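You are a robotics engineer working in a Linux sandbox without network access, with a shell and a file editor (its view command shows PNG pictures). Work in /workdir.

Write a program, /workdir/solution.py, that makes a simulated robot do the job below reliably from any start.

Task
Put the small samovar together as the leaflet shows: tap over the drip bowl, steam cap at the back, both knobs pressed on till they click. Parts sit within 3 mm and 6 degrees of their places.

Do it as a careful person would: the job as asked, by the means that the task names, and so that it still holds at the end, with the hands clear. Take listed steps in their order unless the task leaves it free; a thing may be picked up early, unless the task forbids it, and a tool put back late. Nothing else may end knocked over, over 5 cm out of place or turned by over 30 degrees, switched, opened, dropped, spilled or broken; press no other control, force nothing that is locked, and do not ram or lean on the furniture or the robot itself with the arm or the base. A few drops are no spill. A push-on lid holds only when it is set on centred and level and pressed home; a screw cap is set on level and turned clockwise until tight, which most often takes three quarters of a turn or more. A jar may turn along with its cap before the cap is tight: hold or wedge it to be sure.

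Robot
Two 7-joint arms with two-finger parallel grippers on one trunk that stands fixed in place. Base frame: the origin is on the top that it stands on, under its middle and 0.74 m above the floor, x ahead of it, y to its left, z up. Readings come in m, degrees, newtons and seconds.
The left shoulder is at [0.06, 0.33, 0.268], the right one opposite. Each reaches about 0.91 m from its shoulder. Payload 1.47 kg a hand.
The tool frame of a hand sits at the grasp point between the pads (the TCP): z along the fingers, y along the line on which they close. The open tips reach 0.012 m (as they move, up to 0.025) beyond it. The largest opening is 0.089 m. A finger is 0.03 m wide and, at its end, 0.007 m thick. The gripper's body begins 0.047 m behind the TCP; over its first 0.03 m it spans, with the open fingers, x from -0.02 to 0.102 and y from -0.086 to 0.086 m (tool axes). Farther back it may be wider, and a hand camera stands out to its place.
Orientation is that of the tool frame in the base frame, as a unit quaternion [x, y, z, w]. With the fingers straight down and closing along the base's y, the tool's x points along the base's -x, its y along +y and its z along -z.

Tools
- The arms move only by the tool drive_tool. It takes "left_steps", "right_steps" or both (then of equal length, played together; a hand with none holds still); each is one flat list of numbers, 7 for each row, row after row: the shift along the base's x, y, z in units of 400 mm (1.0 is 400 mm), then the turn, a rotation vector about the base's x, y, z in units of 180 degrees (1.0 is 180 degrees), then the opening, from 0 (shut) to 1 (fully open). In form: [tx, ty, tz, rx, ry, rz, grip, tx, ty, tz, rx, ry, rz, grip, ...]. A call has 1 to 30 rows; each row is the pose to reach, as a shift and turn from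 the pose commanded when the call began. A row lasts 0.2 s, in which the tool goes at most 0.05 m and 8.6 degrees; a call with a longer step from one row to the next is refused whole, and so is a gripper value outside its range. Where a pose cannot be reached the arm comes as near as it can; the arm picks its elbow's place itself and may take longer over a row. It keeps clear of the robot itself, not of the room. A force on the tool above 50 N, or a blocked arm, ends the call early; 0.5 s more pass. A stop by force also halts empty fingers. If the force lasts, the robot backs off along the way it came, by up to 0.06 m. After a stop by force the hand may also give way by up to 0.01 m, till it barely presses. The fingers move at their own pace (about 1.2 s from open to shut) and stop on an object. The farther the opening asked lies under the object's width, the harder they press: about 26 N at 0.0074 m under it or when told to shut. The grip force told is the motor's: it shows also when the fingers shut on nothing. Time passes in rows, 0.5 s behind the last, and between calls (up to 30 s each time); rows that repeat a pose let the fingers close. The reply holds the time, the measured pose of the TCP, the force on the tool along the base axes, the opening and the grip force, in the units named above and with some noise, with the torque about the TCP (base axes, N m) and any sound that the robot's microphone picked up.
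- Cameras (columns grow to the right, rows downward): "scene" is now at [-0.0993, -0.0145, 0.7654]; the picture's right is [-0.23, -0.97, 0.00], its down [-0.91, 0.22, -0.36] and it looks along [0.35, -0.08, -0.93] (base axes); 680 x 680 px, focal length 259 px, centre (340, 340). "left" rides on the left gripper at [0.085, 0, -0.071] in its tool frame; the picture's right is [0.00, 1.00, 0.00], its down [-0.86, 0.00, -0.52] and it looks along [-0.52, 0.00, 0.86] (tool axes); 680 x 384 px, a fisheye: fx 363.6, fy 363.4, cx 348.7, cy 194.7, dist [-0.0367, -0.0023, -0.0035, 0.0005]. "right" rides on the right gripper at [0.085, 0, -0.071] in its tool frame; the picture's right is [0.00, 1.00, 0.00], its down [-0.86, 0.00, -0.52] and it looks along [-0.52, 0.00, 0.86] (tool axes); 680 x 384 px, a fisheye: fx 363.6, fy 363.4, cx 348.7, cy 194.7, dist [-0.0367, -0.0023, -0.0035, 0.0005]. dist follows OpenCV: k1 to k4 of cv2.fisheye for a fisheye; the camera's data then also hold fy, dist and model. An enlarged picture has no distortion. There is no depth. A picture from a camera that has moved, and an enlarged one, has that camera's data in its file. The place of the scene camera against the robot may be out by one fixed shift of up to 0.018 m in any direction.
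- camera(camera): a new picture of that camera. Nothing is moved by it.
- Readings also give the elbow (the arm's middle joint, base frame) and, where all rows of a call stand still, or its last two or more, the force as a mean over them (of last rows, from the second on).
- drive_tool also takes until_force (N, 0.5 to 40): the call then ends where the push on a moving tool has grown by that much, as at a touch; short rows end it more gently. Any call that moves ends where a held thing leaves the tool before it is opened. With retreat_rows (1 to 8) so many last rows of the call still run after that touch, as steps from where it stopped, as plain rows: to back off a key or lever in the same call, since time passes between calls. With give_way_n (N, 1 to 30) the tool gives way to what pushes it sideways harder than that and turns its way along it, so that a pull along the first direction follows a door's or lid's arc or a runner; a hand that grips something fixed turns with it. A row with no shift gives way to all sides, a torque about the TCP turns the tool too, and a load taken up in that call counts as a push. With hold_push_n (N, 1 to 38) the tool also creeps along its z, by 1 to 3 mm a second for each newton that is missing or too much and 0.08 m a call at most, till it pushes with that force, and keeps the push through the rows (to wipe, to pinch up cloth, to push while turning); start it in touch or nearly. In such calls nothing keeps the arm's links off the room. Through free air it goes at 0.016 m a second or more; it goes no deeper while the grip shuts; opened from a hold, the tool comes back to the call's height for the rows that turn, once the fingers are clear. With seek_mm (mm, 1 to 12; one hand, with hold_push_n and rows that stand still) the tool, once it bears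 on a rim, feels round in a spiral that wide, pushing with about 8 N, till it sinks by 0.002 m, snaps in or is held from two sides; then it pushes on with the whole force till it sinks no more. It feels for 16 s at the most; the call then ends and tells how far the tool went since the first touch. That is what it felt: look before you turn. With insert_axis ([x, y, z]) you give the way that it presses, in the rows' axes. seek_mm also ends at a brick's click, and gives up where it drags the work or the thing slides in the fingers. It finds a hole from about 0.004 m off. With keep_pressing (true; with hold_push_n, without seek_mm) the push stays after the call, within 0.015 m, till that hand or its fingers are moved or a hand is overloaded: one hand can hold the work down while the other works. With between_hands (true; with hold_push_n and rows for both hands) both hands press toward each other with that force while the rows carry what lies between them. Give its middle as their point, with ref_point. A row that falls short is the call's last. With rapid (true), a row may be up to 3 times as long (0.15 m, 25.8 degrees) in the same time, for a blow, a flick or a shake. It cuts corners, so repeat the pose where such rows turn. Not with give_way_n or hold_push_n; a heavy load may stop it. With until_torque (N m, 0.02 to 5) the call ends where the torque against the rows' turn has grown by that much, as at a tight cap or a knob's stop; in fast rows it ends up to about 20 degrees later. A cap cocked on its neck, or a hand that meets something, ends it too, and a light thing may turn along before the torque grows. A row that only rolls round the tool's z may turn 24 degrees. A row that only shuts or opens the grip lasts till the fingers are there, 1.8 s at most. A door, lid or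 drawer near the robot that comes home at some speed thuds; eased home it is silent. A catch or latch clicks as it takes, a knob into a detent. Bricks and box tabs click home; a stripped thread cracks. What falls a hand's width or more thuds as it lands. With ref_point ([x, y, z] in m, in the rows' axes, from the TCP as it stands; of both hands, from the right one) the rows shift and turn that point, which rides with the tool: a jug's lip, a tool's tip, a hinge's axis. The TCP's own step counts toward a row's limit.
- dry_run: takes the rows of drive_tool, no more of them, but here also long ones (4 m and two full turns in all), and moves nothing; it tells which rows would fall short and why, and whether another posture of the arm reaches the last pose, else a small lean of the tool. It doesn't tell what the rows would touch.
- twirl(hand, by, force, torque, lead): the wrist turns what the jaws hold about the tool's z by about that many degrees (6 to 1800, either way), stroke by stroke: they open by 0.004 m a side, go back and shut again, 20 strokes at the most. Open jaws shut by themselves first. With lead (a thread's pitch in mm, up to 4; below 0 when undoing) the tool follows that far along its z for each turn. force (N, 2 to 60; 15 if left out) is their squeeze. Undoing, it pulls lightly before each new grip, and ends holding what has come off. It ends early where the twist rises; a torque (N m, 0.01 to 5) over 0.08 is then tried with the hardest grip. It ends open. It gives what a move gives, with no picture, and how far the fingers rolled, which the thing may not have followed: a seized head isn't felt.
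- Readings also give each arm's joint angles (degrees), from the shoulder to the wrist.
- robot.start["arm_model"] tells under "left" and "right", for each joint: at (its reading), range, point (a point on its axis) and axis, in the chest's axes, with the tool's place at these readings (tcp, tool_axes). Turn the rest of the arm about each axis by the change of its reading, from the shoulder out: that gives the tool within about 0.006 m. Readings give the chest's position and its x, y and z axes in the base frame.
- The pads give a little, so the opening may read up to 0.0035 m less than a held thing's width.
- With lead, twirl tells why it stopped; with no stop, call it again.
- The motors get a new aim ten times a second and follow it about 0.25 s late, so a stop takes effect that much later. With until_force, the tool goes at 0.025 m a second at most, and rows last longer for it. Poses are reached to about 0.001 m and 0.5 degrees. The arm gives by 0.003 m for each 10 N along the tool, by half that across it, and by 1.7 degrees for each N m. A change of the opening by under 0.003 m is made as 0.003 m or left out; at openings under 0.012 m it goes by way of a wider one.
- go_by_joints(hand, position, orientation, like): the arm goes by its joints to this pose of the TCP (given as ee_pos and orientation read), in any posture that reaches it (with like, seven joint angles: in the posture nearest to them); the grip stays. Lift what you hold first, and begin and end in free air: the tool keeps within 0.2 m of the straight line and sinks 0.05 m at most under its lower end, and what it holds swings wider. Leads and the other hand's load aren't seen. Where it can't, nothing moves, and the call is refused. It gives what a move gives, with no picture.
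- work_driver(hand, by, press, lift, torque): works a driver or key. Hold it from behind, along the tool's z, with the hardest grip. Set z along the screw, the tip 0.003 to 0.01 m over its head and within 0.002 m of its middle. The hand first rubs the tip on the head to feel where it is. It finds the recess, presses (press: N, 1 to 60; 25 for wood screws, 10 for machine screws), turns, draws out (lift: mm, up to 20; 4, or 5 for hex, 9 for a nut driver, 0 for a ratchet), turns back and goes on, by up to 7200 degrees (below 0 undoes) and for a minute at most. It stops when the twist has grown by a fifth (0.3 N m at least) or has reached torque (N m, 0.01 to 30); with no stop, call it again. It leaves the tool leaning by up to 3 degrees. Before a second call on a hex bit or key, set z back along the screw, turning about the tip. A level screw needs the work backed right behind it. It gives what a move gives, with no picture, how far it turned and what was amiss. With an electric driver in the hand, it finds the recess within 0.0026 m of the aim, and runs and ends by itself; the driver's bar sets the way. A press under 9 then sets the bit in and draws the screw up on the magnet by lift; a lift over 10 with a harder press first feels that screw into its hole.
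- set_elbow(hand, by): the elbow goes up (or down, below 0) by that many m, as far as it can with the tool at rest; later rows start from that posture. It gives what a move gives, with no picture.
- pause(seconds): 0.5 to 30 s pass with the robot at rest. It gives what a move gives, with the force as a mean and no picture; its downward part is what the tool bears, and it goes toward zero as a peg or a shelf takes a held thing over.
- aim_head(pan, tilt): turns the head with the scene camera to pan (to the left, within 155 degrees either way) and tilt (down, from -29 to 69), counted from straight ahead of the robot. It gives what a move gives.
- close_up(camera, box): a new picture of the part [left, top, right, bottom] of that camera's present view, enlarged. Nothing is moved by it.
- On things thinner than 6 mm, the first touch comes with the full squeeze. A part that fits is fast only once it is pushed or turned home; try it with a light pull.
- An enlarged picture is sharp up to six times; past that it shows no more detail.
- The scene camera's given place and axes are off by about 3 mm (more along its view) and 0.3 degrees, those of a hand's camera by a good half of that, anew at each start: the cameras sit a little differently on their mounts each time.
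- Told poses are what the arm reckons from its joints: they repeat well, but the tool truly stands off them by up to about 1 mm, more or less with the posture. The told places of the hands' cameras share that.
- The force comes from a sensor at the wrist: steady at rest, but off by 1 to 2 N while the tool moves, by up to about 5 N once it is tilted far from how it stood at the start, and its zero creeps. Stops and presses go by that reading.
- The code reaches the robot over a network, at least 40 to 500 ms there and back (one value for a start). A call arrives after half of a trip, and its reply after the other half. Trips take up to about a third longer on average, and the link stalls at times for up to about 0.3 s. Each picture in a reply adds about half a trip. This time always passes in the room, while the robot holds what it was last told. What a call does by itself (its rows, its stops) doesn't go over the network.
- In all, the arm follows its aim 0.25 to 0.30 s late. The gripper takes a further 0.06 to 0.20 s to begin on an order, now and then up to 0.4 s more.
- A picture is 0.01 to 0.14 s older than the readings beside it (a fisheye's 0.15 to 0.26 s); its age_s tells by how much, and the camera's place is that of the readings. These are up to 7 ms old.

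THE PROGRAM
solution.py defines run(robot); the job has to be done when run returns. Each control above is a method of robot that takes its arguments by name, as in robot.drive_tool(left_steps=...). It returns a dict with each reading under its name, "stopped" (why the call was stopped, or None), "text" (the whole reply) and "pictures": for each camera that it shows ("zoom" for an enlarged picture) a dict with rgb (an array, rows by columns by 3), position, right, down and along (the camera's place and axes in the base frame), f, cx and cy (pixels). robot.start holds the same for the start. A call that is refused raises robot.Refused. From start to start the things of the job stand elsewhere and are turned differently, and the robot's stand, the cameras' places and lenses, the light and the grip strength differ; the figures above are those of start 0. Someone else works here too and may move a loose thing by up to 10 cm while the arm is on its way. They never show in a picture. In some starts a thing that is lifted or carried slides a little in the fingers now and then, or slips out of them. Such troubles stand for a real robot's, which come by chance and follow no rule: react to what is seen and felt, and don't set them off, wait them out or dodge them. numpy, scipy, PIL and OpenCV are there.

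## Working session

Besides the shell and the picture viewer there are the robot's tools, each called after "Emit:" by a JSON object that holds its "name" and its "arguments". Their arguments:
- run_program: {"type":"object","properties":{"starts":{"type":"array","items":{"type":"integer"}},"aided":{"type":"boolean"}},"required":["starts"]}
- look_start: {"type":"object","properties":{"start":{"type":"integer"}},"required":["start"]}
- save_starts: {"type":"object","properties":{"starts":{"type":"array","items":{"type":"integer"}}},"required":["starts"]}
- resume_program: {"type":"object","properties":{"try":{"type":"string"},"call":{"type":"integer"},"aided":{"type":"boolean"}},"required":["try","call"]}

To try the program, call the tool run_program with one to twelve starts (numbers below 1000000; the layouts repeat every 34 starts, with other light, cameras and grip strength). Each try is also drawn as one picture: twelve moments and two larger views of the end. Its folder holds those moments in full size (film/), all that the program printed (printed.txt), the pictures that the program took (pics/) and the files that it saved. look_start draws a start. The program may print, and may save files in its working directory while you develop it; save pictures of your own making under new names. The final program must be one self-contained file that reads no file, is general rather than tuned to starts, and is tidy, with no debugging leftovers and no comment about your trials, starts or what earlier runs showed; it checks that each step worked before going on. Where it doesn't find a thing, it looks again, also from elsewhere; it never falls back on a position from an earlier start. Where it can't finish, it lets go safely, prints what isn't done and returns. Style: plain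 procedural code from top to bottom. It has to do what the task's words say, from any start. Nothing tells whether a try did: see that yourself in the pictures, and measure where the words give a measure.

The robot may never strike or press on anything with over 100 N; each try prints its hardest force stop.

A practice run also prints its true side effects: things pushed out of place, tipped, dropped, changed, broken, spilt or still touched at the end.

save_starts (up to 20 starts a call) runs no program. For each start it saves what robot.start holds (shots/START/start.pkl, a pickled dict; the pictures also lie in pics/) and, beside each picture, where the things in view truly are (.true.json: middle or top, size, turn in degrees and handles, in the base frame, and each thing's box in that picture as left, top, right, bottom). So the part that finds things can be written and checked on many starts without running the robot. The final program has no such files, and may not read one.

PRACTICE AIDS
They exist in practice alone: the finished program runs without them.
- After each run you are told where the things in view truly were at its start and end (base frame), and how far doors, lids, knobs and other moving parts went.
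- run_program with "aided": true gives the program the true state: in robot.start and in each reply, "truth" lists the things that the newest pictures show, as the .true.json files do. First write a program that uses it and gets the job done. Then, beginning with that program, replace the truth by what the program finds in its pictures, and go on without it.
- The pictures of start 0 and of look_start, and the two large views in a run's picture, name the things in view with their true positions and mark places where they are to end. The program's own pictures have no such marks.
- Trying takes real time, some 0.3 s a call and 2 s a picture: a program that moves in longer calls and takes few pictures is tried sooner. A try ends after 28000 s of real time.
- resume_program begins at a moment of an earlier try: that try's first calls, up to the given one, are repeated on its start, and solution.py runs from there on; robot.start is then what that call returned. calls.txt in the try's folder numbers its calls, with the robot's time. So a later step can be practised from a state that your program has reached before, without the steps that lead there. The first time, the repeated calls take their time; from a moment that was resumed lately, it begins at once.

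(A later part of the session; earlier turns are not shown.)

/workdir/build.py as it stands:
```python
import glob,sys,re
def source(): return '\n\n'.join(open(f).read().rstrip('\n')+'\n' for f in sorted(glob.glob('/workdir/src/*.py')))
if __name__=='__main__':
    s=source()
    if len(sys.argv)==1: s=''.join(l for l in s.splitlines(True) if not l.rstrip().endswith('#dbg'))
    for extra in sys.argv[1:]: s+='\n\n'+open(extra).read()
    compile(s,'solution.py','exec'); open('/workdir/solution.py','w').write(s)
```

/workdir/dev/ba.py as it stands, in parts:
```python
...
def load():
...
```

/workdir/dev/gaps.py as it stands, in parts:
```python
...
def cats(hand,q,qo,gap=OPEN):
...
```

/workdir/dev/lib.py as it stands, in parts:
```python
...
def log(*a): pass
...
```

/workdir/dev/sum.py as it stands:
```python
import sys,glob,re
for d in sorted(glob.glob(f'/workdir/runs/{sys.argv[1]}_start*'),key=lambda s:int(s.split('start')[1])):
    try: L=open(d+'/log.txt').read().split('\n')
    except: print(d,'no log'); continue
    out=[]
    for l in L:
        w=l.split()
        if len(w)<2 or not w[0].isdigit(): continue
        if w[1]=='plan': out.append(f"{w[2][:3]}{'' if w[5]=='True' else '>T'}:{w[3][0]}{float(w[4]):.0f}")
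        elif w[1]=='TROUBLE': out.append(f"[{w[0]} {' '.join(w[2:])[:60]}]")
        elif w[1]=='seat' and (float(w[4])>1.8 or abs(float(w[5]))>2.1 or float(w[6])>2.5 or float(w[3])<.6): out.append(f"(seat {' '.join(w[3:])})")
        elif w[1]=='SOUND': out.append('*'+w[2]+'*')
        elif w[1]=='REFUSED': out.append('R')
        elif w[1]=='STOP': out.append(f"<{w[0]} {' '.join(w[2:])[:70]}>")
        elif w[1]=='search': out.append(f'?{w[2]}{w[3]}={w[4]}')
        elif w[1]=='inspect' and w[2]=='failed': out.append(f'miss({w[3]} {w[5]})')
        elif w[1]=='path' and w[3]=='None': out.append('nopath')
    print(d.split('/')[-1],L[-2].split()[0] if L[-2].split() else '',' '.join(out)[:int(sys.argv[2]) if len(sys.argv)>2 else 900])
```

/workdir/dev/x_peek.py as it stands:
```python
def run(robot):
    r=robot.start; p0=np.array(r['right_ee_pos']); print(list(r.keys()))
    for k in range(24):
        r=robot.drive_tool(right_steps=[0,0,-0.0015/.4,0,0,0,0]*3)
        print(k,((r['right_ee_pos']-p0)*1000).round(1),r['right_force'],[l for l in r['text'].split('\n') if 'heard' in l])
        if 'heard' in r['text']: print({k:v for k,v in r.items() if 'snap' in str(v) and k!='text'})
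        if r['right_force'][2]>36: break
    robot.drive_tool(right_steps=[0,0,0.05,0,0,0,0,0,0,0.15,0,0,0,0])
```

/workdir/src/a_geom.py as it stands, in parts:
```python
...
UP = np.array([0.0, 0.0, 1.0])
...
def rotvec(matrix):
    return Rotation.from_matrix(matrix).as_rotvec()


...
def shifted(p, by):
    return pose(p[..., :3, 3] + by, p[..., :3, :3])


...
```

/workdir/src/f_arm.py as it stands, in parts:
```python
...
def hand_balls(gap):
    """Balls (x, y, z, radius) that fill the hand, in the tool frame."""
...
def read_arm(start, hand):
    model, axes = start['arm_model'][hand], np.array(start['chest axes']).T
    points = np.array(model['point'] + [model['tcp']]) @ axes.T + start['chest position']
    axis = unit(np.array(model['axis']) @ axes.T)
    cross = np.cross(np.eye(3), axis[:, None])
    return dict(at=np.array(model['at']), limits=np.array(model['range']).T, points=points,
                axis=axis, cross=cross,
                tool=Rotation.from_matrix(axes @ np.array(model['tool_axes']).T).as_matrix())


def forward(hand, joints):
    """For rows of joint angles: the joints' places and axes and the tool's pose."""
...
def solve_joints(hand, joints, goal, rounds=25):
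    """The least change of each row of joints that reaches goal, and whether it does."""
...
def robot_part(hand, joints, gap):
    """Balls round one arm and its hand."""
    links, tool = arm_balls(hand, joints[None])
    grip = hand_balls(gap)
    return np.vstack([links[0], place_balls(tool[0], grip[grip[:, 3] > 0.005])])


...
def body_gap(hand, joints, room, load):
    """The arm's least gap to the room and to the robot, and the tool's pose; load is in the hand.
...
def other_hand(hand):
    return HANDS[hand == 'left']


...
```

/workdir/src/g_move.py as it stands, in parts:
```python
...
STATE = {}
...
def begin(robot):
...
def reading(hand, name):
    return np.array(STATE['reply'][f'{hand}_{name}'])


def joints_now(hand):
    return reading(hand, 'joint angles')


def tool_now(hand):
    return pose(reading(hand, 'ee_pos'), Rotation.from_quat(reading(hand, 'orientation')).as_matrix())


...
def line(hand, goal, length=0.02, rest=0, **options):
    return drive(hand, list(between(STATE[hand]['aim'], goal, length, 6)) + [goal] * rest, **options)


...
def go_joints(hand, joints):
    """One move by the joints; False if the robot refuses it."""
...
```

Emit:
{"name": "run_program", "arguments": {"starts": [0,1,2,3,4,5,6,8,9,10,11,12]}}

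```text
start 0: the program ran to its end; ended at 1331 s after 839 calls; force stops 0; side effects: none; picture: runs/025_start0/film.png
truly, at the start (base frame, m): samovar foot middle [0.243, -0.113, 0.03], turned 106.0 degrees; samovar tank middle [0.416, 0.191, 0.089], turned 27.0 degrees; drip bowl middle [0.156, 0.25, 0.024], turned 16.0 degrees; fire grate middle [0.144, 0.141, 0.024], turned -143.0 degrees; tap plug middle [0.352, -0.614, 0.027], turned 50.0 degrees; samovar cover middle [0.396, -0.395, 0.024], turned 18.0 degrees; steam cap middle [0.227, -0.571, 0.021], turned 135.0 degrees; samovar crown middle [0.202, -0.415, 0.029], turned -90.0 degrees; flue damper middle [0.166, -0.515, 0.029], turned 17.0 degrees; cover knob middle [0.222, -0.329, 0.013], turned 33.0 degrees; cover knob middle [0.269, -0.411, 0.019], turned 154.0 degrees; samovar leaflet middle [0.581, -0.151, 0.133], turned -89.0 degrees; samovar tank board middle [0.303, 0.145, 0.011], turned -91.0 degrees
truly, at the end (base frame, m): samovar foot middle [0.243, -0.113, 0.03], turned 106.0 degrees; samovar tank middle [0.238, -0.115, 0.128], turned 106.0 degrees; drip bowl middle [0.308, -0.094, 0.022], turned -87.0 degrees; tap plug middle [0.296, -0.098, 0.109], turned 107.0 degrees; samovar cover middle [0.215, -0.122, 0.168], turned 106.0 degrees; steam cap middle [0.174, -0.133, 0.177], turned -89.0 degrees; samovar crown middle [0.215, -0.121, 0.202], turned -74.0 degrees; flue damper middle [0.215, -0.12, 0.22], turned 63.0 degrees; cover knob middle [0.204, -0.08, 0.178], turned 38.0 degrees; cover knob middle [0.227, -0.163, 0.178], turned 39.0 degrees; samovar parts board middle [0.31, -0.475, 0.015], turned -90.0 degrees
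the bowl wasn't gripped right

start 1: the program ran to its end; ended at 980 s after 712 calls; force stops 0; side effects: none; picture: runs/025_start1/film.png
truly, at the start (base frame, m): samovar foot middle [0.322, -0.208, 0.03], turned 132.0 degrees; samovar tank middle [0.462, 0.144, 0.089], turned -28.0 degrees; drip bowl middle [0.236, 0.219, 0.024], turned -89.0 degrees; fire grate middle [0.269, 0.132, 0.026], turned 35.0 degrees; tap plug middle [0.312, -0.61, 0.036], turned 69.0 degrees; samovar cover middle [0.435, -0.478, 0.024], turned -90.0 degrees; steam cap middle [0.263, -0.583, 0.021], turned 24.0 degrees; samovar crown middle [0.229, -0.431, 0.029], turned 146.0 degrees; flue damper middle [0.199, -0.599, 0.024], turned 119.0 degrees; cover knob middle [0.371, -0.385, 0.014], turned 67.0 degrees; cover knob middle [0.27, -0.537, 0.019], turned 56.0 degrees; samovar leaflet middle [0.629, -0.255, 0.133], turned -90.0 degrees; samovar tank board middle [0.354, 0.119, 0.011], turned -95.0 degrees
truly, at the end (base frame, m): samovar foot middle [0.322, -0.208, 0.03], turned 132.0 degrees; samovar tank middle [0.318, -0.212, 0.128], turned 133.0 degrees; drip bowl middle [0.373, -0.162, 0.022], turned -32.0 degrees; tap plug middle [0.362, -0.171, 0.109], turned 134.0 degrees; samovar cover middle [0.301, -0.229, 0.168], turned 134.0 degrees; steam cap middle [0.271, -0.258, 0.177], turned 82.0 degrees; samovar crown middle [0.301, -0.228, 0.202], turned -111.0 degrees; flue damper middle [0.301, -0.228, 0.22], turned -109.0 degrees; cover knob middle [0.272, -0.198, 0.178], turned 121.0 degrees; cover knob middle [0.331, -0.26, 0.178], turned -76.0 degrees
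the plug slipped out

start 2: the program ran to its end; ended at 950 s after 502 calls; force stops 0; side effects: none; picture: runs/025_start2/film.png
truly, at the start (base frame, m): samovar foot middle [0.388, -0.168, 0.03], turned -177.0 degrees; samovar tank middle [0.382, 0.233, 0.089], turned 86.0 degrees; drip bowl middle [0.229, 0.204, 0.024], turned -125.0 degrees; fire grate middle [0.225, -0.024, 0.026], turned -143.0 degrees; tap plug middle [0.505, -0.642, 0.036], turned 101.0 degrees; samovar cover middle [0.419, -0.396, 0.022], turned 80.0 degrees; steam cap middle [0.228, -0.541, 0.021], turned -62.0 degrees; samovar crown middle [0.394, -0.521, 0.029], turned 48.0 degrees; flue damper middle [0.224, -0.614, 0.029], turned -57.0 degrees; cover knob middle [0.29, -0.455, 0.018], turned 79.0 degrees; cover knob middle [0.289, -0.527, 0.018], turned 55.0 degrees; samovar leaflet middle [0.628, -0.215, 0.133], turned -90.0 degrees; samovar tank board middle [0.34, 0.111, 0.011], turned -83.0 degrees; samovar parts board middle [0.361, -0.537, 0.015], turned -92.0 degrees
truly, at the end (base frame, m): samovar foot middle [0.388, -0.168, 0.03], turned -177.0 degrees; samovar tank middle [0.389, -0.174, 0.128], turned -177.0 degrees; drip bowl middle [0.385, -0.102, 0.022], turned -137.0 degrees; tap plug middle [0.271, 0.028, 0.036], turned -60.0 degrees; samovar cover middle [0.419, -0.396, 0.022], turned 80.0 degrees; steam cap middle [0.228, -0.541, 0.021], turned -62.0 degrees; samovar crown middle [0.394, -0.521, 0.029], turned 48.0 degrees; flue damper middle [0.224, -0.614, 0.029], turned -57.0 degrees; cover knob middle [0.29, -0.455, 0.018], turned 79.0 degrees; cover knob middle [0.289, -0.527, 0.018], turned 55.0 degrees; samovar parts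 board middle [0.361, -0.537, 0.015], turned -92.0 degrees
the left arm finds no way
the left arm finds no way
the left arm finds no way
the left arm finds no way
the left arm finds no way
the left arm finds no way
the left arm finds no way
the left arm finds no way
the left arm finds no way
the left arm finds no way
the left arm finds no way
not done: plug, cover, cap, knob, knob, crown, damper

start 3: the program ran to its end; ended at 936 s after 558 calls; force stops 0; side effects: none; picture: runs/025_start3/film.png
truly, at the start (base frame, m): samovar foot middle [0.338, -0.234, 0.03], turned -71.0 degrees; samovar tank middle [0.433, 0.179, 0.089], turned -170.0 degrees; drip bowl middle [0.247, 0.241, 0.021], turned -38.0 degrees; fire grate middle [0.258, 0.099, 0.026], turned 51.0 degrees; tap plug middle [0.256, -0.527, 0.036], turned 87.0 degrees; samovar cover middle [0.463, -0.511, 0.024], turned -159.0 degrees; steam cap middle [0.202, -0.534, 0.021], turned 124.0 degrees; samovar crown middle [0.207, -0.411, 0.026], turned 28.0 degrees; flue damper middle [0.305, -0.631, 0.029], turned -100.0 degrees; cover knob middle [0.322, -0.397, 0.013], turned 124.0 degrees; cover knob middle [0.216, -0.48, 0.018], turned 129.0 degrees; samovar tank board middle [0.355, 0.093, 0.011], turned -94.0 degrees; samovar leaflet middle [0.628, -0.215, 0.133], turned -90.0 degrees
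truly, at the end (base frame, m): samovar foot middle [0.338, -0.234, 0.03], turned -71.0 degrees; samovar tank middle [0.569, 0.064, 0.082], turned -113.0 degrees; drip bowl middle [0.274, -0.257, 0.022], turned 71.0 degrees; fire grate middle [0.365, -0.224, 0.053], turned -95.0 degrees; tap plug middle [0.256, -0.527, 0.036], turned 87.0 degrees; samovar cover middle [0.463, -0.511, 0.024], turned -159.0 degrees; steam cap middle [0.202, -0.534, 0.021], turned 124.0 degrees; samovar crown middle [0.207, -0.411, 0.026], turned 28.0 degrees; flue damper middle [0.305, -0.631, 0.029], turned -100.0 degrees; cover knob middle [0.322, -0.397, 0.013], turned 124.0 degrees; cover knob middle [0.216, -0.48, 0.018], turned 129.0 degrees; samovar parts board middle [0.349, -0.538, 0.015], turned -85.0 degrees
the plug has been moved
the plug has been moved
the plug has been moved
the plug has been moved
the plug has been moved
the plug has been moved
the tank slipped out
there is no way to take the tank
there is no way to take the tank
there is no way to take the tank
there is no way to take the tank
there is no way to take the tank
there is no way to take the tank
there is no way to take the tank
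there is no way to take the tank
there is no way to take the tank
there is no way to take the tank
there is no way to take the tank
not done: tank, plug, cover, cap, knob, knob, crown, damper

start 4: the program ran to its end; ended at 910 s after 667 calls; force stops 0; side effects: none; picture: runs/025_start4/film.png
truly, at the start (base frame, m): samovar foot middle [0.263, -0.208, 0.03], turned 19.0 degrees; samovar tank middle [0.366, 0.188, 0.089], turned 131.0 degrees; drip bowl middle [0.196, 0.234, 0.024], turned -117.0 degrees; fire grate middle [0.155, -0.008, 0.026], turned 174.0 degrees; tap plug middle [0.381, -0.388, 0.027], turned 23.0 degrees; samovar cover middle [0.344, -0.481, 0.024], turned -170.0 degrees; steam cap middle [0.148, -0.669, 0.009], turned 2.0 degrees; samovar crown middle [0.102, -0.47, 0.027], turned 12.0 degrees; flue damper middle [0.094, -0.626, 0.024], turned 177.0 degrees; cover knob middle [0.229, -0.459, 0.018], turned 94.0 degrees; cover knob middle [0.211, -0.55, 0.018], turned -47.0 degrees; samovar leaflet middle [0.529, -0.227, 0.133], turned -89.0 degrees; samovar tank board middle [0.241, 0.11, 0.011], turned -90.0 degrees; samovar parts board middle [0.26, -0.525, 0.015], turned -90.0 degrees
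truly, at the end (base frame, m): samovar foot middle [0.263, -0.208, 0.03], turned 19.0 degrees; samovar tank middle [0.366, 0.188, 0.089], turned 131.0 degrees; drip bowl middle [0.285, -0.271, 0.022], turned -132.0 degrees; fire grate middle [0.253, -0.18, 0.053], turned -77.0 degrees; tap plug middle [0.381, -0.388, 0.027], turned 23.0 degrees; samovar cover middle [0.344, -0.481, 0.024], turned -170.0 degrees; steam cap middle [0.148, -0.669, 0.009], turned 2.0 degrees; samovar crown middle [0.102, -0.47, 0.027], turned 12.0 degrees; flue damper middle [0.094, -0.626, 0.024], turned 177.0 degrees; cover knob middle [0.229, -0.459, 0.018], turned 94.0 degrees; cover knob middle [0.211, -0.55, 0.018], turned -47.0 degrees; samovar parts board middle [0.26, -0.525, 0.015], turned -90.0 degrees
the right arm finds no way
the cap has been moved
the cap has been moved
the cap has been moved
the cap has been moved
the cap has been moved
the cap has been moved
the cap has been moved
the cap has been moved
the cap has been moved
the cap has been moved
the cap has been moved
the cap has been moved
not done: tank, plug, cover, cap, knob, knob, crown, damper

start 5: the program ran to its end; ended at 1245 s after 814 calls; force stops 0; side effects: none; picture: runs/025_start5/film.png
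truly, at the start (base frame, m): samovar foot middle [0.25, 0.029, 0.03], turned 111.0 degrees; samovar tank middle [0.444, 0.427, 0.089], turned 90.0 degrees; drip bowl middle [0.176, 0.47, 0.024], turned -72.0 degrees; fire grate middle [0.259, 0.322, 0.026], turned -11.0 degrees; tap plug middle [0.466, -0.357, 0.027], turned 25.0 degrees; samovar cover middle [0.383, -0.207, 0.024], turned 171.0 degrees; steam cap middle [0.418, -0.392, 0.021], turned 170.0 degrees; samovar crown middle [0.23, -0.24, 0.029], turned 170.0 degrees; flue damper middle [0.184, -0.392, 0.029], turned 63.0 degrees; cover knob middle [0.259, -0.176, 0.019], turned 76.0 degrees; cover knob middle [0.289, -0.234, 0.019], turned -84.0 degrees; samovar leaflet middle [0.584, 0.068, 0.133], turned -90.0 degrees; samovar parts board middle [0.31, -0.275, 0.015], turned -90.0 degrees
truly, at the end (base frame, m): samovar foot middle [0.25, 0.029, 0.03], turned 111.0 degrees; samovar tank middle [0.245, 0.027, 0.128], turned 109.0 degrees; drip bowl middle [0.313, 0.052, 0.022], turned 124.0 degrees; tap plug middle [0.301, 0.047, 0.109], turned -69.0 degrees; samovar cover middle [0.222, 0.02, 0.168], turned 110.0 degrees; steam cap middle [0.181, 0.005, 0.177], turned -95.0 degrees; samovar crown middle [0.23, -0.24, 0.029], turned 169.0 degrees; flue damper middle [0.184, -0.392, 0.029], turned 63.0 degrees; cover knob middle [0.207, 0.06, 0.178], turned 81.0 degrees; cover knob middle [0.286, -0.234, 0.019], turned -163.0 degrees
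the fingers met something beside the knob
the fingers met something beside the knob
the fingers met something beside the knob
the fingers met something beside the knob
the fingers met something beside the knob
the fingers met something beside the knob
the fingers met something beside the knob
the fingers met something beside the knob
the fingers met something beside the knob
the fingers met something beside the knob
the fingers met something beside the knob
the fingers met something beside the knob
not done: knob, crown, damper

start 6: the program ran to its end; ended at 1407 s after 683 calls; force stops 0; side effects: none; picture: runs/025_start6/film.png
truly, at the start (base frame, m): samovar foot middle [0.377, -0.232, 0.03], turned 73.0 degrees; samovar tank middle [0.487, 0.107, 0.089], turned -177.0 degrees; drip bowl middle [0.198, 0.195, 0.021], turned 126.0 degrees; fire grate middle [0.302, 0.087, 0.026], turned -89.0 degrees; tap plug middle [0.264, -0.569, 0.036], turned -154.0 degrees; samovar cover middle [0.408, -0.448, 0.024], turned -172.0 degrees; steam cap middle [0.465, -0.537, 0.021], turned 59.0 degrees; samovar crown middle [0.215, -0.67, 0.025], turned -55.0 degrees; flue damper middle [0.208, -0.45, 0.029], turned 141.0 degrees; cover knob middle [0.281, -0.423, 0.019], turned 106.0 degrees; cover knob middle [0.264, -0.518, 0.019], turned -82.0 degrees; samovar tank board middle [0.359, 0.073, 0.011], turned -89.0 degrees; samovar leaflet middle [0.628, -0.215, 0.133], turned -90.0 degrees
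truly, at the end (base frame, m): samovar foot middle [0.377, -0.232, 0.03], turned 73.0 degrees; samovar tank middle [0.372, -0.23, 0.128], turned 73.0 degrees; drip bowl middle [0.441, -0.25, 0.022], turned -84.0 degrees; tap plug middle [0.429, -0.247, 0.109], turned -106.0 degrees; samovar cover middle [0.349, -0.223, 0.168], turned 73.0 degrees; steam cap middle [0.309, -0.21, 0.177], turned -49.0 degrees; samovar crown middle [0.215, -0.67, 0.025], turned -55.0 degrees; flue damper middle [0.208, -0.45, 0.029], turned 141.0 degrees; cover knob middle [0.278, -0.424, 0.019], turned -176.0 degrees; cover knob middle [0.262, -0.518, 0.019], turned -160.0 degrees; samovar parts board middle [0.356, -0.529, 0.015], turned -89.0 degrees
the left arm finds no way
the right arm finds no way
the right arm finds no way
the fingers met something beside the knob
the left arm finds no way
the left arm finds no way
the left arm finds no way
the left arm finds no way
the fingers met something beside the knob
the fingers met something beside the knob
the left arm finds no way
the fingers met something beside the knob
not done: knob, knob, crown, damper

start 8: the program ran to its end; ended at 723 s after 496 calls; force stops 0; side effects: sam key is still touched; picture: runs/025_start8/film.png
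truly, at the start (base frame, m): samovar foot middle [0.239, -0.205, 0.03], turned -1.0 degrees; samovar tank middle [0.349, 0.172, 0.089], turned 127.0 degrees; drip bowl middle [0.137, 0.236, 0.021], turned 100.0 degrees; fire grate middle [0.136, 0.085, 0.026], turned 66.0 degrees; tap plug middle [0.237, -0.575, 0.036], turned -150.0 degrees; samovar cover middle [0.302, -0.401, 0.024], turned 10.0 degrees; steam cap middle [0.324, -0.613, 0.021], turned 81.0 degrees; samovar crown middle [0.127, -0.507, 0.029], turned 47.0 degrees; flue damper middle [0.423, -0.557, 0.025], turned -117.0 degrees; cover knob middle [0.185, -0.42, 0.019], turned 101.0 degrees; cover knob middle [0.248, -0.534, 0.019], turned -162.0 degrees; samovar leaflet middle [0.528, -0.225, 0.133], turned -91.0 degrees; samovar tank board middle [0.26, 0.095, 0.011], turned -90.0 degrees
truly, at the end (base frame, m): samovar foot middle [0.239, -0.205, 0.03], turned -1.0 degrees; samovar tank middle [0.238, -0.2, 0.128], turned -1.0 degrees; drip bowl middle [0.237, -0.272, 0.022], turned -142.0 degrees; tap plug middle [0.119, -0.658, 0.328], turned -170.0 degrees; samovar cover middle [0.302, -0.401, 0.024], turned 10.0 degrees; steam cap middle [0.324, -0.613, 0.021], turned 81.0 degrees; samovar crown middle [0.127, -0.507, 0.029], turned 47.0 degrees; flue damper middle [0.423, -0.557, 0.025], turned -117.0 degrees; cover knob middle [0.185, -0.42, 0.019], turned 101.0 degrees; cover knob middle [0.248, -0.534, 0.019], turned -162.0 degrees; samovar parts board middle [0.26, -0.524, 0.015], turned -90.0 degrees
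the right arm finds no way
the right arm finds no way
the right arm finds no way
the right arm finds no way
the right arm finds no way
the right arm finds no way
the right arm finds no way
the right arm finds no way
the right arm finds no way
the right arm finds no way
the right arm finds no way
there is no way to take the plug
not done: plug, cover, cap, knob, knob, crown, damper

start 9: the program ran to its end; ended at 1069 s after 661 calls; force stops 0; side effects: none; picture: runs/025_start9/film.png
truly, at the start (base frame, m): samovar foot middle [0.239, -0.202, 0.03], turned -9.0 degrees; samovar tank middle [0.389, 0.261, 0.089], turned 135.0 degrees; drip bowl middle [0.215, 0.252, 0.024], turned 38.0 degrees; fire grate middle [0.151, 0.13, 0.023], turned 64.0 degrees; tap plug middle [0.257, -0.556, 0.036], turned -70.0 degrees; samovar cover middle [0.457, -0.491, 0.024], turned -150.0 degrees; steam cap middle [0.216, -0.534, 0.021], turned -148.0 degrees; samovar crown middle [0.144, -0.584, 0.026], turned -131.0 degrees; flue damper middle [0.283, -0.494, 0.029], turned 12.0 degrees; cover knob middle [0.258, -0.377, 0.019], turned 157.0 degrees; cover knob middle [0.28, -0.415, 0.019], turned 117.0 degrees; samovar leaflet middle [0.578, -0.165, 0.133], turned -90.0 degrees; samovar tank board middle [0.313, 0.127, 0.011], turned -91.0 degrees
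truly, at the end (base frame, m): samovar foot middle [0.239, -0.202, 0.03], turned -9.0 degrees; samovar tank middle [0.24, -0.197, 0.128], turned -9.0 degrees; drip bowl middle [0.229, -0.268, 0.022], turned 101.0 degrees; tap plug middle [0.231, -0.256, 0.109], turned -9.0 degrees; samovar cover middle [0.243, -0.173, 0.168], turned -8.0 degrees; steam cap middle [0.249, -0.13, 0.177], turned -96.0 degrees; samovar crown middle [0.243, -0.173, 0.202], turned -50.0 degrees; flue damper middle [0.245, -0.173, 0.22], turned 79.0 degrees; cover knob middle [0.286, -0.179, 0.178], turned -26.0 degrees; cover knob middle [0.2, -0.167, 0.178], turned 104.0 degrees; samovar parts board middle [0.31, -0.475, 0.015], turned -90.0 degrees

start 10: the program ran to its end; ended at 936 s after 702 calls; force stops 0; side effects: none; picture: runs/025_start10/film.png
truly, at the start (base frame, m): samovar foot middle [0.219, 0.132, 0.03], turned -27.0 degrees; samovar tank middle [0.461, 0.48, 0.089], turned 33.0 degrees; drip bowl middle [0.272, 0.442, 0.024], turned 9.0 degrees; fire grate middle [0.175, 0.347, 0.026], turned -170.0 degrees; tap plug middle [0.211, -0.29, 0.036], turned -143.0 degrees; samovar cover middle [0.459, -0.191, 0.024], turned 98.0 degrees; steam cap middle [0.133, -0.268, 0.009], turned -11.0 degrees; samovar crown middle [0.193, -0.055, 0.029], turned -66.0 degrees; flue damper middle [0.147, -0.199, 0.025], turned 104.0 degrees; cover knob middle [0.256, -0.178, 0.019], turned -58.0 degrees; cover knob middle [0.297, -0.202, 0.019], turned 63.0 degrees; samovar parts board middle [0.31, -0.175, 0.015], turned -90.0 degrees; samovar leaflet middle [0.578, 0.135, 0.133], turned -90.0 degrees
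truly, at the end (base frame, m): samovar foot middle [0.219, 0.132, 0.03], turned -27.0 degrees; samovar tank middle [0.223, 0.137, 0.128], turned -27.0 degrees; drip bowl middle [0.189, 0.072, 0.022], turned -33.0 degrees; tap plug middle [0.331, -0.111, 0.016], turned -37.0 degrees; samovar cover middle [0.459, -0.191, 0.024], turned 98.0 degrees; steam cap middle [0.133, -0.268, 0.009], turned -11.0 degrees; samovar crown middle [0.193, -0.055, 0.029], turned -66.0 degrees; flue damper middle [0.147, -0.2, 0.025], turned 104.0 degrees; cover knob middle [0.257, -0.177, 0.019], turned 12.0 degrees; cover knob middle [0.294, -0.201, 0.019], turned 141.0 degrees
the right arm finds no way
the plug slipped out
the fingers met something beside the plug
the right arm finds no way
the right arm finds no way
the right arm finds no way
the right arm finds no way
the right arm finds no way
the right arm finds no way
the right arm finds no way
the plug can't be made out in the fingers
not done: plug, cover, cap, knob, knob, crown, damper

start 11: the program ran to its end; ended at 1596 s after 998 calls; force stops 0; side effects: none; picture: runs/025_start11/film.png
truly, at the start (base frame, m): samovar foot middle [0.268, 0.117, 0.03], turned -66.0 degrees; samovar tank middle [0.445, 0.51, 0.089], turned -117.0 degrees; drip bowl middle [0.258, 0.482, 0.024], turned 169.0 degrees; fire grate middle [0.224, 0.326, 0.026], turned 142.0 degrees; tap plug middle [0.486, -0.33, 0.027], turned 60.0 degrees; samovar cover middle [0.421, -0.172, 0.024], turned 13.0 degrees; steam cap middle [0.221, -0.376, 0.009], turned 178.0 degrees; samovar crown middle [0.216, -0.136, 0.029], turned 6.0 degrees; flue damper middle [0.374, -0.322, 0.029], turned -165.0 degrees;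 cover knob middle [0.31, -0.167, 0.019], turned 120.0 degrees; cover knob middle [0.255, -0.268, 0.019], turned -153.0 degrees; samovar leaflet middle [0.608, 0.045, 0.133], turned -90.0 degrees; samovar parts board middle [0.33, -0.235, 0.015], turned -93.0 degrees; samovar tank board middle [0.352, 0.436, 0.011], turned -88.0 degrees
truly, at the end (base frame, m): samovar foot middle [0.268, 0.117, 0.03], turned -66.0 degrees; samovar tank middle [0.273, 0.118, 0.128], turned -65.0 degrees; drip bowl middle [0.207, 0.089, 0.022], turned 103.0 degrees; tap plug middle [0.219, 0.092, 0.109], turned -63.0 degrees; samovar cover middle [0.296, 0.128, 0.168], turned -64.0 degrees; samovar crown middle [0.296, 0.128, 0.202], turned 15.0 degrees; flue damper middle [0.296, 0.13, 0.22], turned -125.0 degrees; cover knob middle [0.315, 0.09, 0.178], turned 177.0 degrees; cover knob middle [0.277, 0.167, 0.178], turned 175.0 degrees
the right arm finds no way
the right arm finds no way
the right arm finds no way
the right arm finds no way
the right arm finds no way
the right arm finds no way

start 12: the program ran to its end; ended at 911 s after 662 calls; force stops 0; side effects: none; picture: runs/025_start12/film.png
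truly, at the start (base frame, m): samovar foot middle [0.377, -0.225, 0.03], turned -10.0 degrees; samovar tank middle [0.384, 0.141, 0.089], turned 22.0 degrees; drip bowl middle [0.24, 0.138, 0.024], turned -172.0 degrees; fire grate middle [0.2, -0.003, 0.025], turned -135.0 degrees; tap plug middle [0.419, -0.613, 0.036], turned -86.0 degrees; samovar cover middle [0.435, -0.421, 0.024], turned -98.0 degrees; steam cap middle [0.248, -0.634, 0.021], turned -50.0 degrees; samovar crown middle [0.249, -0.512, 0.029], turned -55.0 degrees; flue damper middle [0.343, -0.521, 0.029], turned -178.0 degrees; cover knob middle [0.171, -0.383, 0.009], turned 63.0 degrees; cover knob middle [0.333, -0.465, 0.019], turned 57.0 degrees; samovar leaflet middle [0.628, -0.215, 0.133], turned -90.0 degrees; samovar tank board middle [0.349, 0.093, 0.011], turned -85.0 degrees
truly, at the end (base frame, m): samovar foot middle [0.377, -0.225, 0.03], turned -10.0 degrees; samovar tank middle [0.379, -0.22, 0.128], turned -10.0 degrees; drip bowl middle [0.365, -0.291, 0.022], turned 72.0 degrees; tap plug middle [0.368, -0.279, 0.109], turned 168.0 degrees; samovar cover middle [0.384, -0.197, 0.168], turned -10.0 degrees; steam cap middle [0.392, -0.154, 0.177], turned 0.0 degrees; samovar crown middle [0.384, -0.197, 0.202], turned 9.0 degrees; flue damper middle [0.384, -0.197, 0.22], turned -174.0 degrees; cover knob middle [0.426, -0.204, 0.178], turned 118.0 degrees; cover knob middle [0.341, -0.189, 0.178], turned -107.0 degrees
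```

```bash
cd /workdir; python dev/sum.py 025 800
```

```text
025_start0 1323 gra:r2 bow>T:l4 [244 the bowl wasn't gripped right] miss(bowl 0) ?bowl0=0.88 bow:r1 tan:l0 R R plu>T:r1 plu:l3 cov:r0 cap:r1 kno>T:r8 kno>T:r5 kno:l1 *snap* kno>T:r12 kno:l1 *snap* cro:r2 dam:r2
025_start1 972 gra:r1 bow:r0 tan:l1 plu>T:r1 [341 the plug slipped out] plu>T:r4 plu:l2 cov:r1 cap:r1 kno:r3 *snap* kno>T:r6 kno:r0 *snap* cro:r2 dam:r1
025_start2 929 gra:r0 bow:r0 tan:l1 plu>T:r0 plu:l2 R R [549 the left arm finds no way] plu:l2 R R [585 the left arm finds no way] plu:l2 R R [621 the left arm finds no way] plu:l2 R R [658 the left arm finds no way] plu:l2 R R [693 the left arm finds no way] plu:l2 R R [730 the left arm finds no way] plu:l2 R R [767 the left arm finds no way] plu:l3 R R [805 the left arm finds no way] plu:l2 R R [842 the left arm finds no way] plu:l4 R R [879 the left arm finds no way] plu:l2 R R [914 the left arm finds no way]
025_start3 920 gra:r0 bow:l2 ?plug0=0.84 [244 the plug has been moved] bow:l2 ?plug0=0.84 [305 the plug has been moved] bow:l2 ?plug0=0.84 [368 the plug has been moved] bow:l2 ?plug0=0.83 [427 the plug has been moved] bow:l2 ?plug0=0.82 [491 the plug has been moved] bow:l2 ?plug0=0.83 [546 the plug has been moved] bow:l2 tan:r1 [693 the tank slipped out] miss(tank 0) ?tank0=0.85 [745 there is no way to take the tank] [762 there is no way to take the tank] [780 there is no way to take the tank] [798 there is no way to take the tank] [816 there is no way to take the tank] [834 there is no way to take the tank] [850 there is no way to take the tank] [867 there is no way to take the tank] [885 there is no way to take the tank] [902 there is no way to take the tank] [920 there is no way to take the tank]
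025_start4 902 gra:l0 bow:r2 R R R R R R [185 the right arm finds no way] bow:r2 tan:l0 ?cap0=0.79 [309 the cap has been moved] tan:l0 ?cap0=0.79 [363 the cap has been moved] tan:l0 ?cap0=0.80 [420 the cap has been moved] tan:l0 ?cap0=0.80 [476 the cap has been moved] tan:l0 ?cap0=0.79 [528 the cap has been moved] tan:l0 ?cap0=0.78 [582 the cap has been moved] tan:l0 ?cap0=0.79 [635 the cap has been moved] tan:l0 ?cap0=0.79 [688 the cap has been moved] tan:l0 ?cap0=0.79 [741 the cap has been moved] tan:l0 ?cap0=0.80 [796 the cap has been moved] tan:l0 ?cap0=0.80 [848 the cap has been moved] tan:l0 ?cap0=0.79 [902 the cap has been moved]
025_start5 1236 gra:l2 bow:l2 R tan:l0 plu:r3 cov:r1 cap:r1 kno>T:r9 kno:r0 *snap* kno>T:r6 [758 the fingers met something beside the knob] kno>T:r6 [804 the fingers met something beside the knob] kno>T:r7 [839 the fingers met something beside the knob] kno>T:r6 [884 the fingers met something beside the knob] kno>T:r7 [927 the fingers met something beside the knob] kno>T:r6 [965 the fingers met something beside the knob] kno>T:r6 [1012 the fingers met something beside the knob] kno>T:r6 [1059 the fingers met something beside the knob] kno>T:r6 [1103 the fingers met something beside the knob] kno>T:r6 [1152 the fingers met something beside the knob] kno>T:r6 [1196 the fingers met something beside the knob] kno>T:r6 [1236 the fingers met something beside the knob]
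025_start6 1380 gra:r0 bow:r2 tan:r1 plu:r2 cov:r1 cap:r1 kno>T:l7 nopath [692 the left arm finds no way] kno>T:r7 nopath [720 the right arm finds no way] kno>T:r7 nopath [763 the right arm finds no way] kno>T:r6 [865 the fingers met something beside the knob] kno>T:l7 nopath [914 the left arm finds no way] kno>T:l7 nopath [959 the left arm finds no way] kno>T:l7 nopath [1006 the left arm finds no way] kno>T:l7 nopath [1056 the left arm finds no way] kno>T:r7 [1141 the fingers met something beside the knob] kno>T:r7 [1230 the fingers met something beside the knob] kno>T:l7 nopath [1290 the left arm finds no way] kno>T:r7 [1378 the fingers met something beside the knob]
025_start8 710 gra:l1 bow>T:l6 bow:l1 tan:l0 plu:r3 R R [420 the right arm finds no way] plu:r3 R R [443 the right arm finds no way] plu:r3 R R [465 the right arm finds no way] plu:r3 R R [487 the right arm finds no way] plu:r3 R R [510 the right arm finds no way] plu:r3 R R R R R R [537 the right arm finds no way] plu:r3 R R [561 the right arm finds no way] plu:r5 R R [592 the right arm finds no way] plu:r3 R R R R R R [629 the right arm finds no way] plu:r4 R R R R R R [664 the right arm finds no way] plu:r4 R R [696 the right arm finds no way] [710 there is no way to take the plug]
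025_start9 1062 gra:r2 bow:l3 tan:l0 plu:r4 cov:r0 cap:r1 kno:r16 *snap* kno>T:r10 R R kno:l1 *snap* cro:r1 dam:r1
025_start10 918 gra>T:l4 R gra:r0 bow:l1 tan:l0 plu>T:r3 R plu:r2 R R R R R R [464 the right arm finds no way] plu:r3 R *thud* [494 the plug slipped out] miss(plug 0) ?plug0=0.81 plu>T:r11 [580 the fingers met something beside the plug] plu>T:r13 plu:r2 R R [703 the right arm finds no way] plu:r3 R R R R R R [735 the right arm finds no way] plu:r3 R R R R R R [770 the right arm finds no way] plu:r3 R R R R R R [804 the right arm finds no way] plu:r3 R R R R R R [837 the right arm finds no way] plu:r3 R R R R R R [868 the right arm finds no way] plu:r4 R R R R [900 the right arm finds no way] [906 the plug can't be made out in the fingers]
025_start11 1586 gra:l2 R bow:l1 tan:l0 plu:r2 R R [406 the right arm finds no way] plu:r2 R R [442 the right arm finds no way] plu:r2 R R [482 the right arm finds no way] plu:r2 R R R R R R [522 the right arm finds no way] plu:r2 R R [562 the right arm finds no way] plu:r2 R R R R [607 the right arm finds no way] plu:r3 R cov:r0 cap>T:r8 cap:l1 kno>T:l9 miss(knob 0) ?knob0=0.86 kno>T:l5 kno:l0 *snap* (seat 0.81 2.13 0.70 0.37 0) kno>T:l3 kno>T:r5 kno:r1 *snap* cro:r1 dam:r0
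025_start12 903 gra:r1 bow:r0 tan:r1 plu:r2 cov:r0 cap:r1 kno>T:r7 kno:r0 *snap* kno>T:r8 kno:r0 *snap* cro:r1 dam:r0
```

```bash
cd /workdir/dev; export OMP_NUM_THREADS=1 OPENBLAS_NUM_THREADS=1; cat > ref.py <<'EOF'
from gaps import *
import re,glob
room=cKDTree(np.array([[5.,5,5]])); seen=set()
for f in sorted(glob.glob(f'/workdir/runs/{sys.argv[1]}_start*/log.txt')):
    L=open(f).read().split('\n'); n=0
    for l,nx in zip(L,L[1:]):
        if 'REFUSED' in l and 'REFUSED' not in nx:
            h=l.split()[2]; a,q,o=[np.array(x.split(),float) for x in re.findall(r'\[([^\]]*)\]',l)]
            n+=1
            if n>4: break
            STATE[other_hand(h)]['balls']=robot_part(other_hand(h),o,.04); T=forward(h,np.array([a,q]))[2]; To=forward(other_hand(h),o[None])[2][0]
            print(f.split('/')[-2][9:],l.split()[0],h[0],a.astype(int),q.astype(int),T[0,:3,3].round(2),T[1,:3,3].round(2),'o',To[:3,3].round(2),round(body_gap(h,q[None],room,hand_balls(.03))[0][0]*1000),[(round(g*1000),x,y) for g,x,y in cats(h,q,o,.03)[:2]])
EOF
python ref.py 025
```

```text
0 417 l [ 55   2  17 104  -2  76 -45] [ 68   1   4 105  -2  76 -64] [ 0.22 -0.12  0.29] [ 0.21 -0.12  0.29] o [ 0.12 -0.66  0.37] 17 [(34, 'cam', 'oarm'), (71, 'wrist', 'oarm')]
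10 138 l [  81   20  -86  143 -109  -34  133] [ 80 -14 -59 160 -79 -10 133] [0.43 0.22 0.1 ] [0.35 0.06 0.13] o [ 0.12 -0.66  0.36] 40 [(65, 'wrist', 'up'), (101, 'wrist', 'col')]
10 391 r [  92  -43  -47  158   97  -41 -119] [  78  -34  -33  157   59  -17 -111] [ 0.41 -0.21  0.19] [ 0.45 -0.09  0.29] o [0.12 0.66 0.36] 40 [(73, 'wrist', 'up'), (106, 'wrist', 'col')]
10 462 r [ -20   44   93  124  -47   80 -119] [ -13   54  103  124  -53   80 -131] [0.28 0.01 0.14] [0.2  0.08 0.19] o [0.24 0.16 0.21] 28 [(45, 'body', 'oarm'), (52, 'wrist', 'oarm')]
10 464 r [ -16   50  100  124  -50   79 -128] [ -13   54  102  124  -54   79 -131] [0.22 0.06 0.17] [0.2  0.08 0.18] o [0.24 0.16 0.21] 24 [(41, 'body', 'oarm'), (47, 'wrist', 'oarm')]
11 154 l [ 58 -28 -36 159 114 -22 -76] [ 52 -26 -23 159  75   1 -73] [0.4  0.3  0.14] [0.45 0.17 0.2 ] o [ 0.12 -0.66  0.36] 40 [(67, 'wrist', 'up'), (92, 'wrist', 'col')]
11 406 r [  54   -6   12  117    1   69 -138] [  59    0   11  125    0   56 -135] [0.24 0.08 0.27] [0.21 0.09 0.18] o [0.3  0.13 0.21] 25 [(42, 'wrist', 'oarm'), (47, 'body', 'oarm')]
11 442 r [  32   -5   35  118    3   67 -137] [  35    0   35  125    0   56 -135] [0.23 0.09 0.25] [0.21 0.09 0.18] o [0.3  0.13 0.21] 25 [(42, 'wrist', 'oarm'), (47, 'body', 'oarm')]
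11 482 r [   5   -4   65  123    4   59 -135] [  10    0   59  125    0   56 -135] [0.21 0.1  0.2 ] [0.22 0.09 0.18] o [0.3  0.13 0.2 ] 20 [(37, 'wrist', 'oarm'), (42, 'body', 'oarm')]
2 549 l [ 33  12   5 104  -2  64 129] [ 49  18   6 102  -2  61 148] [0.48 0.01 0.22] [ 0.38 -0.12  0.18] o [ 0.38 -0.2   0.2 ] 22 [(39, 'body', 'oarm'), (44, 'wrist', 'oarm')]
2 585 l [ 21  13  20 104 -10  65 135] [ 32  19  25 102  -9  61 152] [0.48 0.01 0.21] [ 0.38 -0.12  0.18] o [ 0.39 -0.21  0.2 ] 29 [(46, 'body', 'oarm'), (53, 'wrist', 'oarm')]
2 621 l [ 62  14 -28 104  10  64 121] [ 84  21 -34 102  13  62 137] [0.48 0.01 0.21] [ 0.38 -0.11  0.18] o [ 0.39 -0.21  0.2 ] 28 [(45, 'body', 'oarm'), (50, 'wrist', 'oarm')]
2 658 l [ 80  20 -49 104  19  67 115] [ 99  27 -53 101  23  64 130] [0.47 0.01 0.2 ] [ 0.38 -0.12  0.18] o [ 0.39 -0.2   0.2 ] 21 [(38, 'body', 'oarm'), (44, 'wrist', 'oarm')]
4 185 r [ 58  27  19  99 -12  56  66] [ 59  29  19  99 -12  54  68] [0.22 0.22 0.13] [0.21 0.23 0.11] o [0.12 0.66 0.36] -28 [(-11, 'body', 'oarm'), (4, 'wrist', 'oarm')]
5 202 l [ 26 -10 -20 135  60 -20 -40] [ 29   0  -3 123  19  -8 -23] [0.61 0.41 0.36] [0.65 0.08 0.4 ] o [ 0.12 -0.66  0.36] 40 [(143, 'upper', 'pole'), (150, 'wrist', 'up')]
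8 420 r [ 45 -68 -29 160 -28  86 127] [ 67 -76 -36 165 -35  88 150] [ 0.26 -0.32  0.22] [ 0.24 -0.26  0.19] o [ 0.24 -0.17  0.2 ] 29 [(46, 'body', 'oarm'), (52, 'wrist', 'up')]
8 443 r [ 36 -66 -24 155 -25  87 110] [ 45 -65 -21 167 -19  77 132] [ 0.28 -0.34  0.25] [ 0.24 -0.26  0.19] o [ 0.23 -0.17  0.2 ] 26 [(43, 'body', 'oarm'), (47, 'wrist', 'up')]
8 465 r [ 16 -62  -9 155  -9  83  94] [ 18 -62   3 168   3  74 110] [ 0.27 -0.32  0.27] [ 0.24 -0.26  0.19] o [ 0.24 -0.17  0.2 ] 28 [(44, 'wrist', 'up'), (45, 'body', 'oarm')]
8 487 r [-18 -56  13 156  13  79  72] [ -2 -65  20 167  19  77  94] [ 0.28 -0.32  0.24] [ 0.24 -0.26  0.19] o [ 0.24 -0.17  0.2 ] 28 [(45, 'body', 'oarm'), (47, 'wrist', 'up')]
9 812 r [ 54 -18 -30 128  72 -23  80] [ 50  -6 -16 125  29  -5  93] [ 0.61 -0.28  0.45] [ 0.59 -0.03  0.42] o [0.12 0.66 0.36] 40 [(146, 'wrist', 'up'), (159, 'upper', 'pole')]
```

```bash
cd /workdir; grep -n -B4 -A3 -m1 "REFUSED" runs/025_start2/log.txt | cut -c1-220; awk '$2>538 && $2<552' runs/025_start2/calls.txt; grep -h "^[0-9]* plan plug\|^[0-9]* flue" runs/025_start{0,1,5,6,9,11,12}/log.txt | cut -c1-100
```

```text
74-510 at grasp [-0.37 -0.16 -0.10] 0.18
75-512 gripped 26.20 26.80 [-0.40 -0.10 0.10]
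76-532 steady 0.93 [-0.03 -0.48 0.07]
77-539 flue 39.90 [-0.40 -0.80 0.60]
78:547   REFUSED left [17.00 6.00 4.00 107 -2.00 67 111] [49 18.00 6.00 102 -2.00 61 148] [22 -24 -8.00 146 14.00 56 94]
79-549   REFUSED left [33 12.00 5.00 104 -2.00 64 129] [49 18.00 6.00 102 -2.00 61 148] [22 -24 -8.00 146 14.00 56 94]
80-549 TROUBLE the left arm finds no way
81-564 plan plug left 1.69 True 0.29 0.22 [0.39 -0.11 0.14] 0.96
279 538.7 s drive_tool
280 541.5 s go_by_joints
281 544.2 s go_by_joints
282 547.0 s go_by_joints
283 549.0 s go_by_joints
284 551.2 s drive_tool
443 plan plug right 1.09 False 0.57 0.00 [0.31 0.05 0.07] None
500 plan plug left 2.53 True 0.41 0.25 [0.30 -0.10 0.14] 1.61
562 flue 40.00 [-0.20 -1.30 -0.40]
306 plan plug right 0.59 False 0.20 0.00 [0.30 0.04 0.07] None
352 plan plug right 3.86 False 39.02 37.50 [0.29 0.02 0.06] None
411 plan plug left 2.19 True 0.17 0.21 [0.36 -0.17 0.14] 1.18
461 flue 40.00 [-0.10 0.60 -0.10]
305 plan plug right 2.72 True 0.30 0.28 [0.30 0.05 0.14] 2.03
353 flue 40.00 [-1.10 -0.40 0.00]
365 plan plug right 1.90 True 0.28 0.01 [0.43 -0.25 0.14] 1.38
411 flue 40.20 [-0.50 0.60 0.70]
386 plan plug right 3.63 True 7.76 7.36 [0.23 -0.25 0.14] 1.92
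437 flue 40.00 [0.10 -0.20 0.20]
352 plan plug right 2.01 True 0.14 0.09 [0.22 0.09 0.14] 1.30
395 flue 40.00 [-0.10 -1.00 0.00]
421 plan plug right 2.13 True 0.17 0.09 [0.22 0.09 0.14] 1.26
431 flue 40.00 [0.50 0.10 0.40]
460 plan plug right 2.25 True 0.17 0.09 [0.22 0.09 0.14] 1.32
470 flue 40.00 [-0.50 0.20 0.20]
497 plan plug right 2.20 True 0.17 0.09 [0.22 0.09 0.14] 1.32
507 flue 40.00 [-1.00 0.60 0.90]
537 plan plug right 2.37 True 0.17 0.09 [0.22 0.09 0.14] 1.26
548 flue 40.00 [-0.30 -0.10 0.20]
583 plan plug right 2.44 True 0.17 0.09 [0.22 0.09 0.14] 1.26
593 flue 40.00 [0.00 -0.60 0.10]
623 plan plug right 2.53 True 0.17 0.09 [0.22 0.09 0.14] 1.37
636 flue 40.00 [0.10 -0.70 -0.10]
318 plan plug right 1.58 True 0.38 0.18 [0.37 -0.28 0.14] 0.92
356 flue 39.90 [-0.80 0.50 0.40]
```

```bash
cd /workdir; python - <<'EOF'
import pickle
s=pickle.load(open('/workdir/shots/2/start.pkl','rb'))
open('/workdir/dev/x_peek.py','w').write('ARM='+repr({k:s[k] for k in('arm_model','chest axes','chest position')})+'''
def run(robot):
    robot.start.update(ARM); begin(robot); h='left'; STATE[h]['grip']=0; STATE['right']['grip']=0
    q0=joints_now(h); q1=np.array([49,18,6,102,-2,61,148.]); f=0; step=.5
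    def dry(goal):
        t=tool_now(h); return robot.dry_run(left_steps=[float(x) for x in [*((goal[:3,3]-t[:3,3])/.4),*(rotvec(goal[:3,:3]@t[:3,:3].T)/np.pi),0]])['text'][:200]
    G=forward(h,q1[None])[2][0]
    print('dry',dry(G)); print('other',tool_now('right').round(3))
    for k in range(5):
        if go_joints(h,q0+(q1-q0)*(f+step)): f+=step
        step/=2
    print(f,joints_now(h),tool_now(h).round(3)); print('dry',dry(G))
    print(line(h,G,0.01),STATE['reply']['text'][-200:],joints_now(h),tool_now(h)[:3,3],G[:3,3])
    for d in (0.004,0.01,0.02): print(d,go_joints(h,solve_joints(h,joints_now(h)[None],shifted(tool_now(h),d*UP))[0][0]))
    for k in range(8):
        print(line(h,shifted(STATE[h]['aim'],[0,-.006,0.002])),tool_now(h)[:3,3],reading(h,'force'),STATE['reply']['text'].count('meet'))
''')
EOF
python build.py dev/x_dbg.py dev/x_peek.py
```

```text
(no output)
```

Emit:
{"name": "resume_program", "arguments": {"try": "025_start2", "call": 283}}

```text
start 2: the program ran to its end; ended at 570 s after 19 calls; force stops 0; side effects: sam tank is still touched; sam key is still touched; picture: runs/026_start2/film.png
truly, at the start (base frame, m): samovar foot middle [0.388, -0.168, 0.03], turned -177.0 degrees; samovar tank middle [0.382, 0.233, 0.089], turned 86.0 degrees; drip bowl middle [0.229, 0.204, 0.024], turned -125.0 degrees; fire grate middle [0.225, -0.024, 0.026], turned -143.0 degrees; tap plug middle [0.505, -0.642, 0.036], turned 101.0 degrees; samovar cover middle [0.419, -0.396, 0.022], turned 80.0 degrees; steam cap middle [0.228, -0.541, 0.021], turned -62.0 degrees; samovar crown middle [0.394, -0.521, 0.029], turned 48.0 degrees; flue damper middle [0.224, -0.614, 0.029], turned -57.0 degrees; cover knob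 middle [0.29, -0.455, 0.018], turned 79.0 degrees; cover knob middle [0.289, -0.527, 0.018], turned 55.0 degrees; samovar leaflet middle [0.628, -0.215, 0.133], turned -90.0 degrees; samovar tank board middle [0.34, 0.111, 0.011], turned -83.0 degrees; samovar parts board middle [0.361, -0.537, 0.015], turned -92.0 degrees
truly, at the end (base frame, m): samovar foot middle [0.389, -0.17, 0.033], turned -177.0 degrees; samovar tank middle [0.393, -0.183, 0.132], turned 178.0 degrees; drip bowl middle [0.386, -0.103, 0.028], turned -137.0 degrees; fire grate middle [0.39, -0.2, 0.054], turned -95.0 degrees; tap plug middle [0.387, -0.14, 0.155], turned 4.0 degrees; samovar cover middle [0.419, -0.396, 0.022], turned 80.0 degrees; samovar crown middle [0.394, -0.521, 0.029], turned 48.0 degrees; flue damper middle [0.224, -0.614, 0.029], turned -57.0 degrees; cover knob middle [0.29, -0.455, 0.018], turned 79.0 degrees; cover knob middle [0.289, -0.527, 0.018], turned 55.0 degrees; samovar leaflet middle [0.628, -0.215, 0.133], turned -90.0 degrees; samovar tank board middle [0.34, 0.111, 0.011], turned -83.0 degrees; samovar parts board middle [0.361, -0.537, 0.015], turned -92.0 degrees
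dry every row is in reach
other [[ 0.039 -0.999 -0.007  0.39 ]
 [-0.964 -0.039  0.262 -0.202]
 [-0.262 -0.004 -0.965  0.206]
 [ 0.     0.     0.     1.   ]]
0.9375 [ 47.   17.7   7.1 102.2  -2.7  61.1 147.1] [[-0.034  0.999 -0.006  0.387]
 [ 0.999  0.034  0.014 -0.108]
 [ 0.014 -0.005 -1.     0.181]
 [ 0.     0.     0.     1.   ]]
dry every row is in reach
None .557]
left joints allow a turn about the tool's z of: [360.0, -30.0]
chest position: [0.0001, -0.0, 0.268]
chest axes: [[1.0, 0.0, 0.0], [0.0, 1.0, 0.0], [0.0, 0.0, 1.0]]
head pan, tilt: [-14.2, 59.4] [ 47.8  18.1   7.5 102.1  -2.9  60.8 148.3] [ 0.3797 -0.115   0.1782] [ 0.37927472 -0.11517011  0.17902431]
0.004 False
0.01 False
0.02 False
None [ 0.3787 -0.1209  0.18  ] [-0.5  0.6 -1.8] 0
None [ 0.3795 -0.1249  0.1798] [-0.7  4.8 -4.5] 0
None [ 0.3803 -0.1295  0.1795] [-0.5  6.7 -6.4] 0
None [ 0.3812 -0.1317  0.1801] [-1.6 13.9 -5.9] 0
None [ 0.3821 -0.1336  0.1808] [-2.7 21.9 -5.2] 0
None [ 0.3839 -0.1359  0.1819] [-3.7 29.8 -4.8] 0
None [ 0.3859 -0.1384  0.1834] [-4.6 36.9 -3.8] 0
None [ 0.3871 -0.1412  0.1834] [-3.5 41.8 -4.1] 0
```

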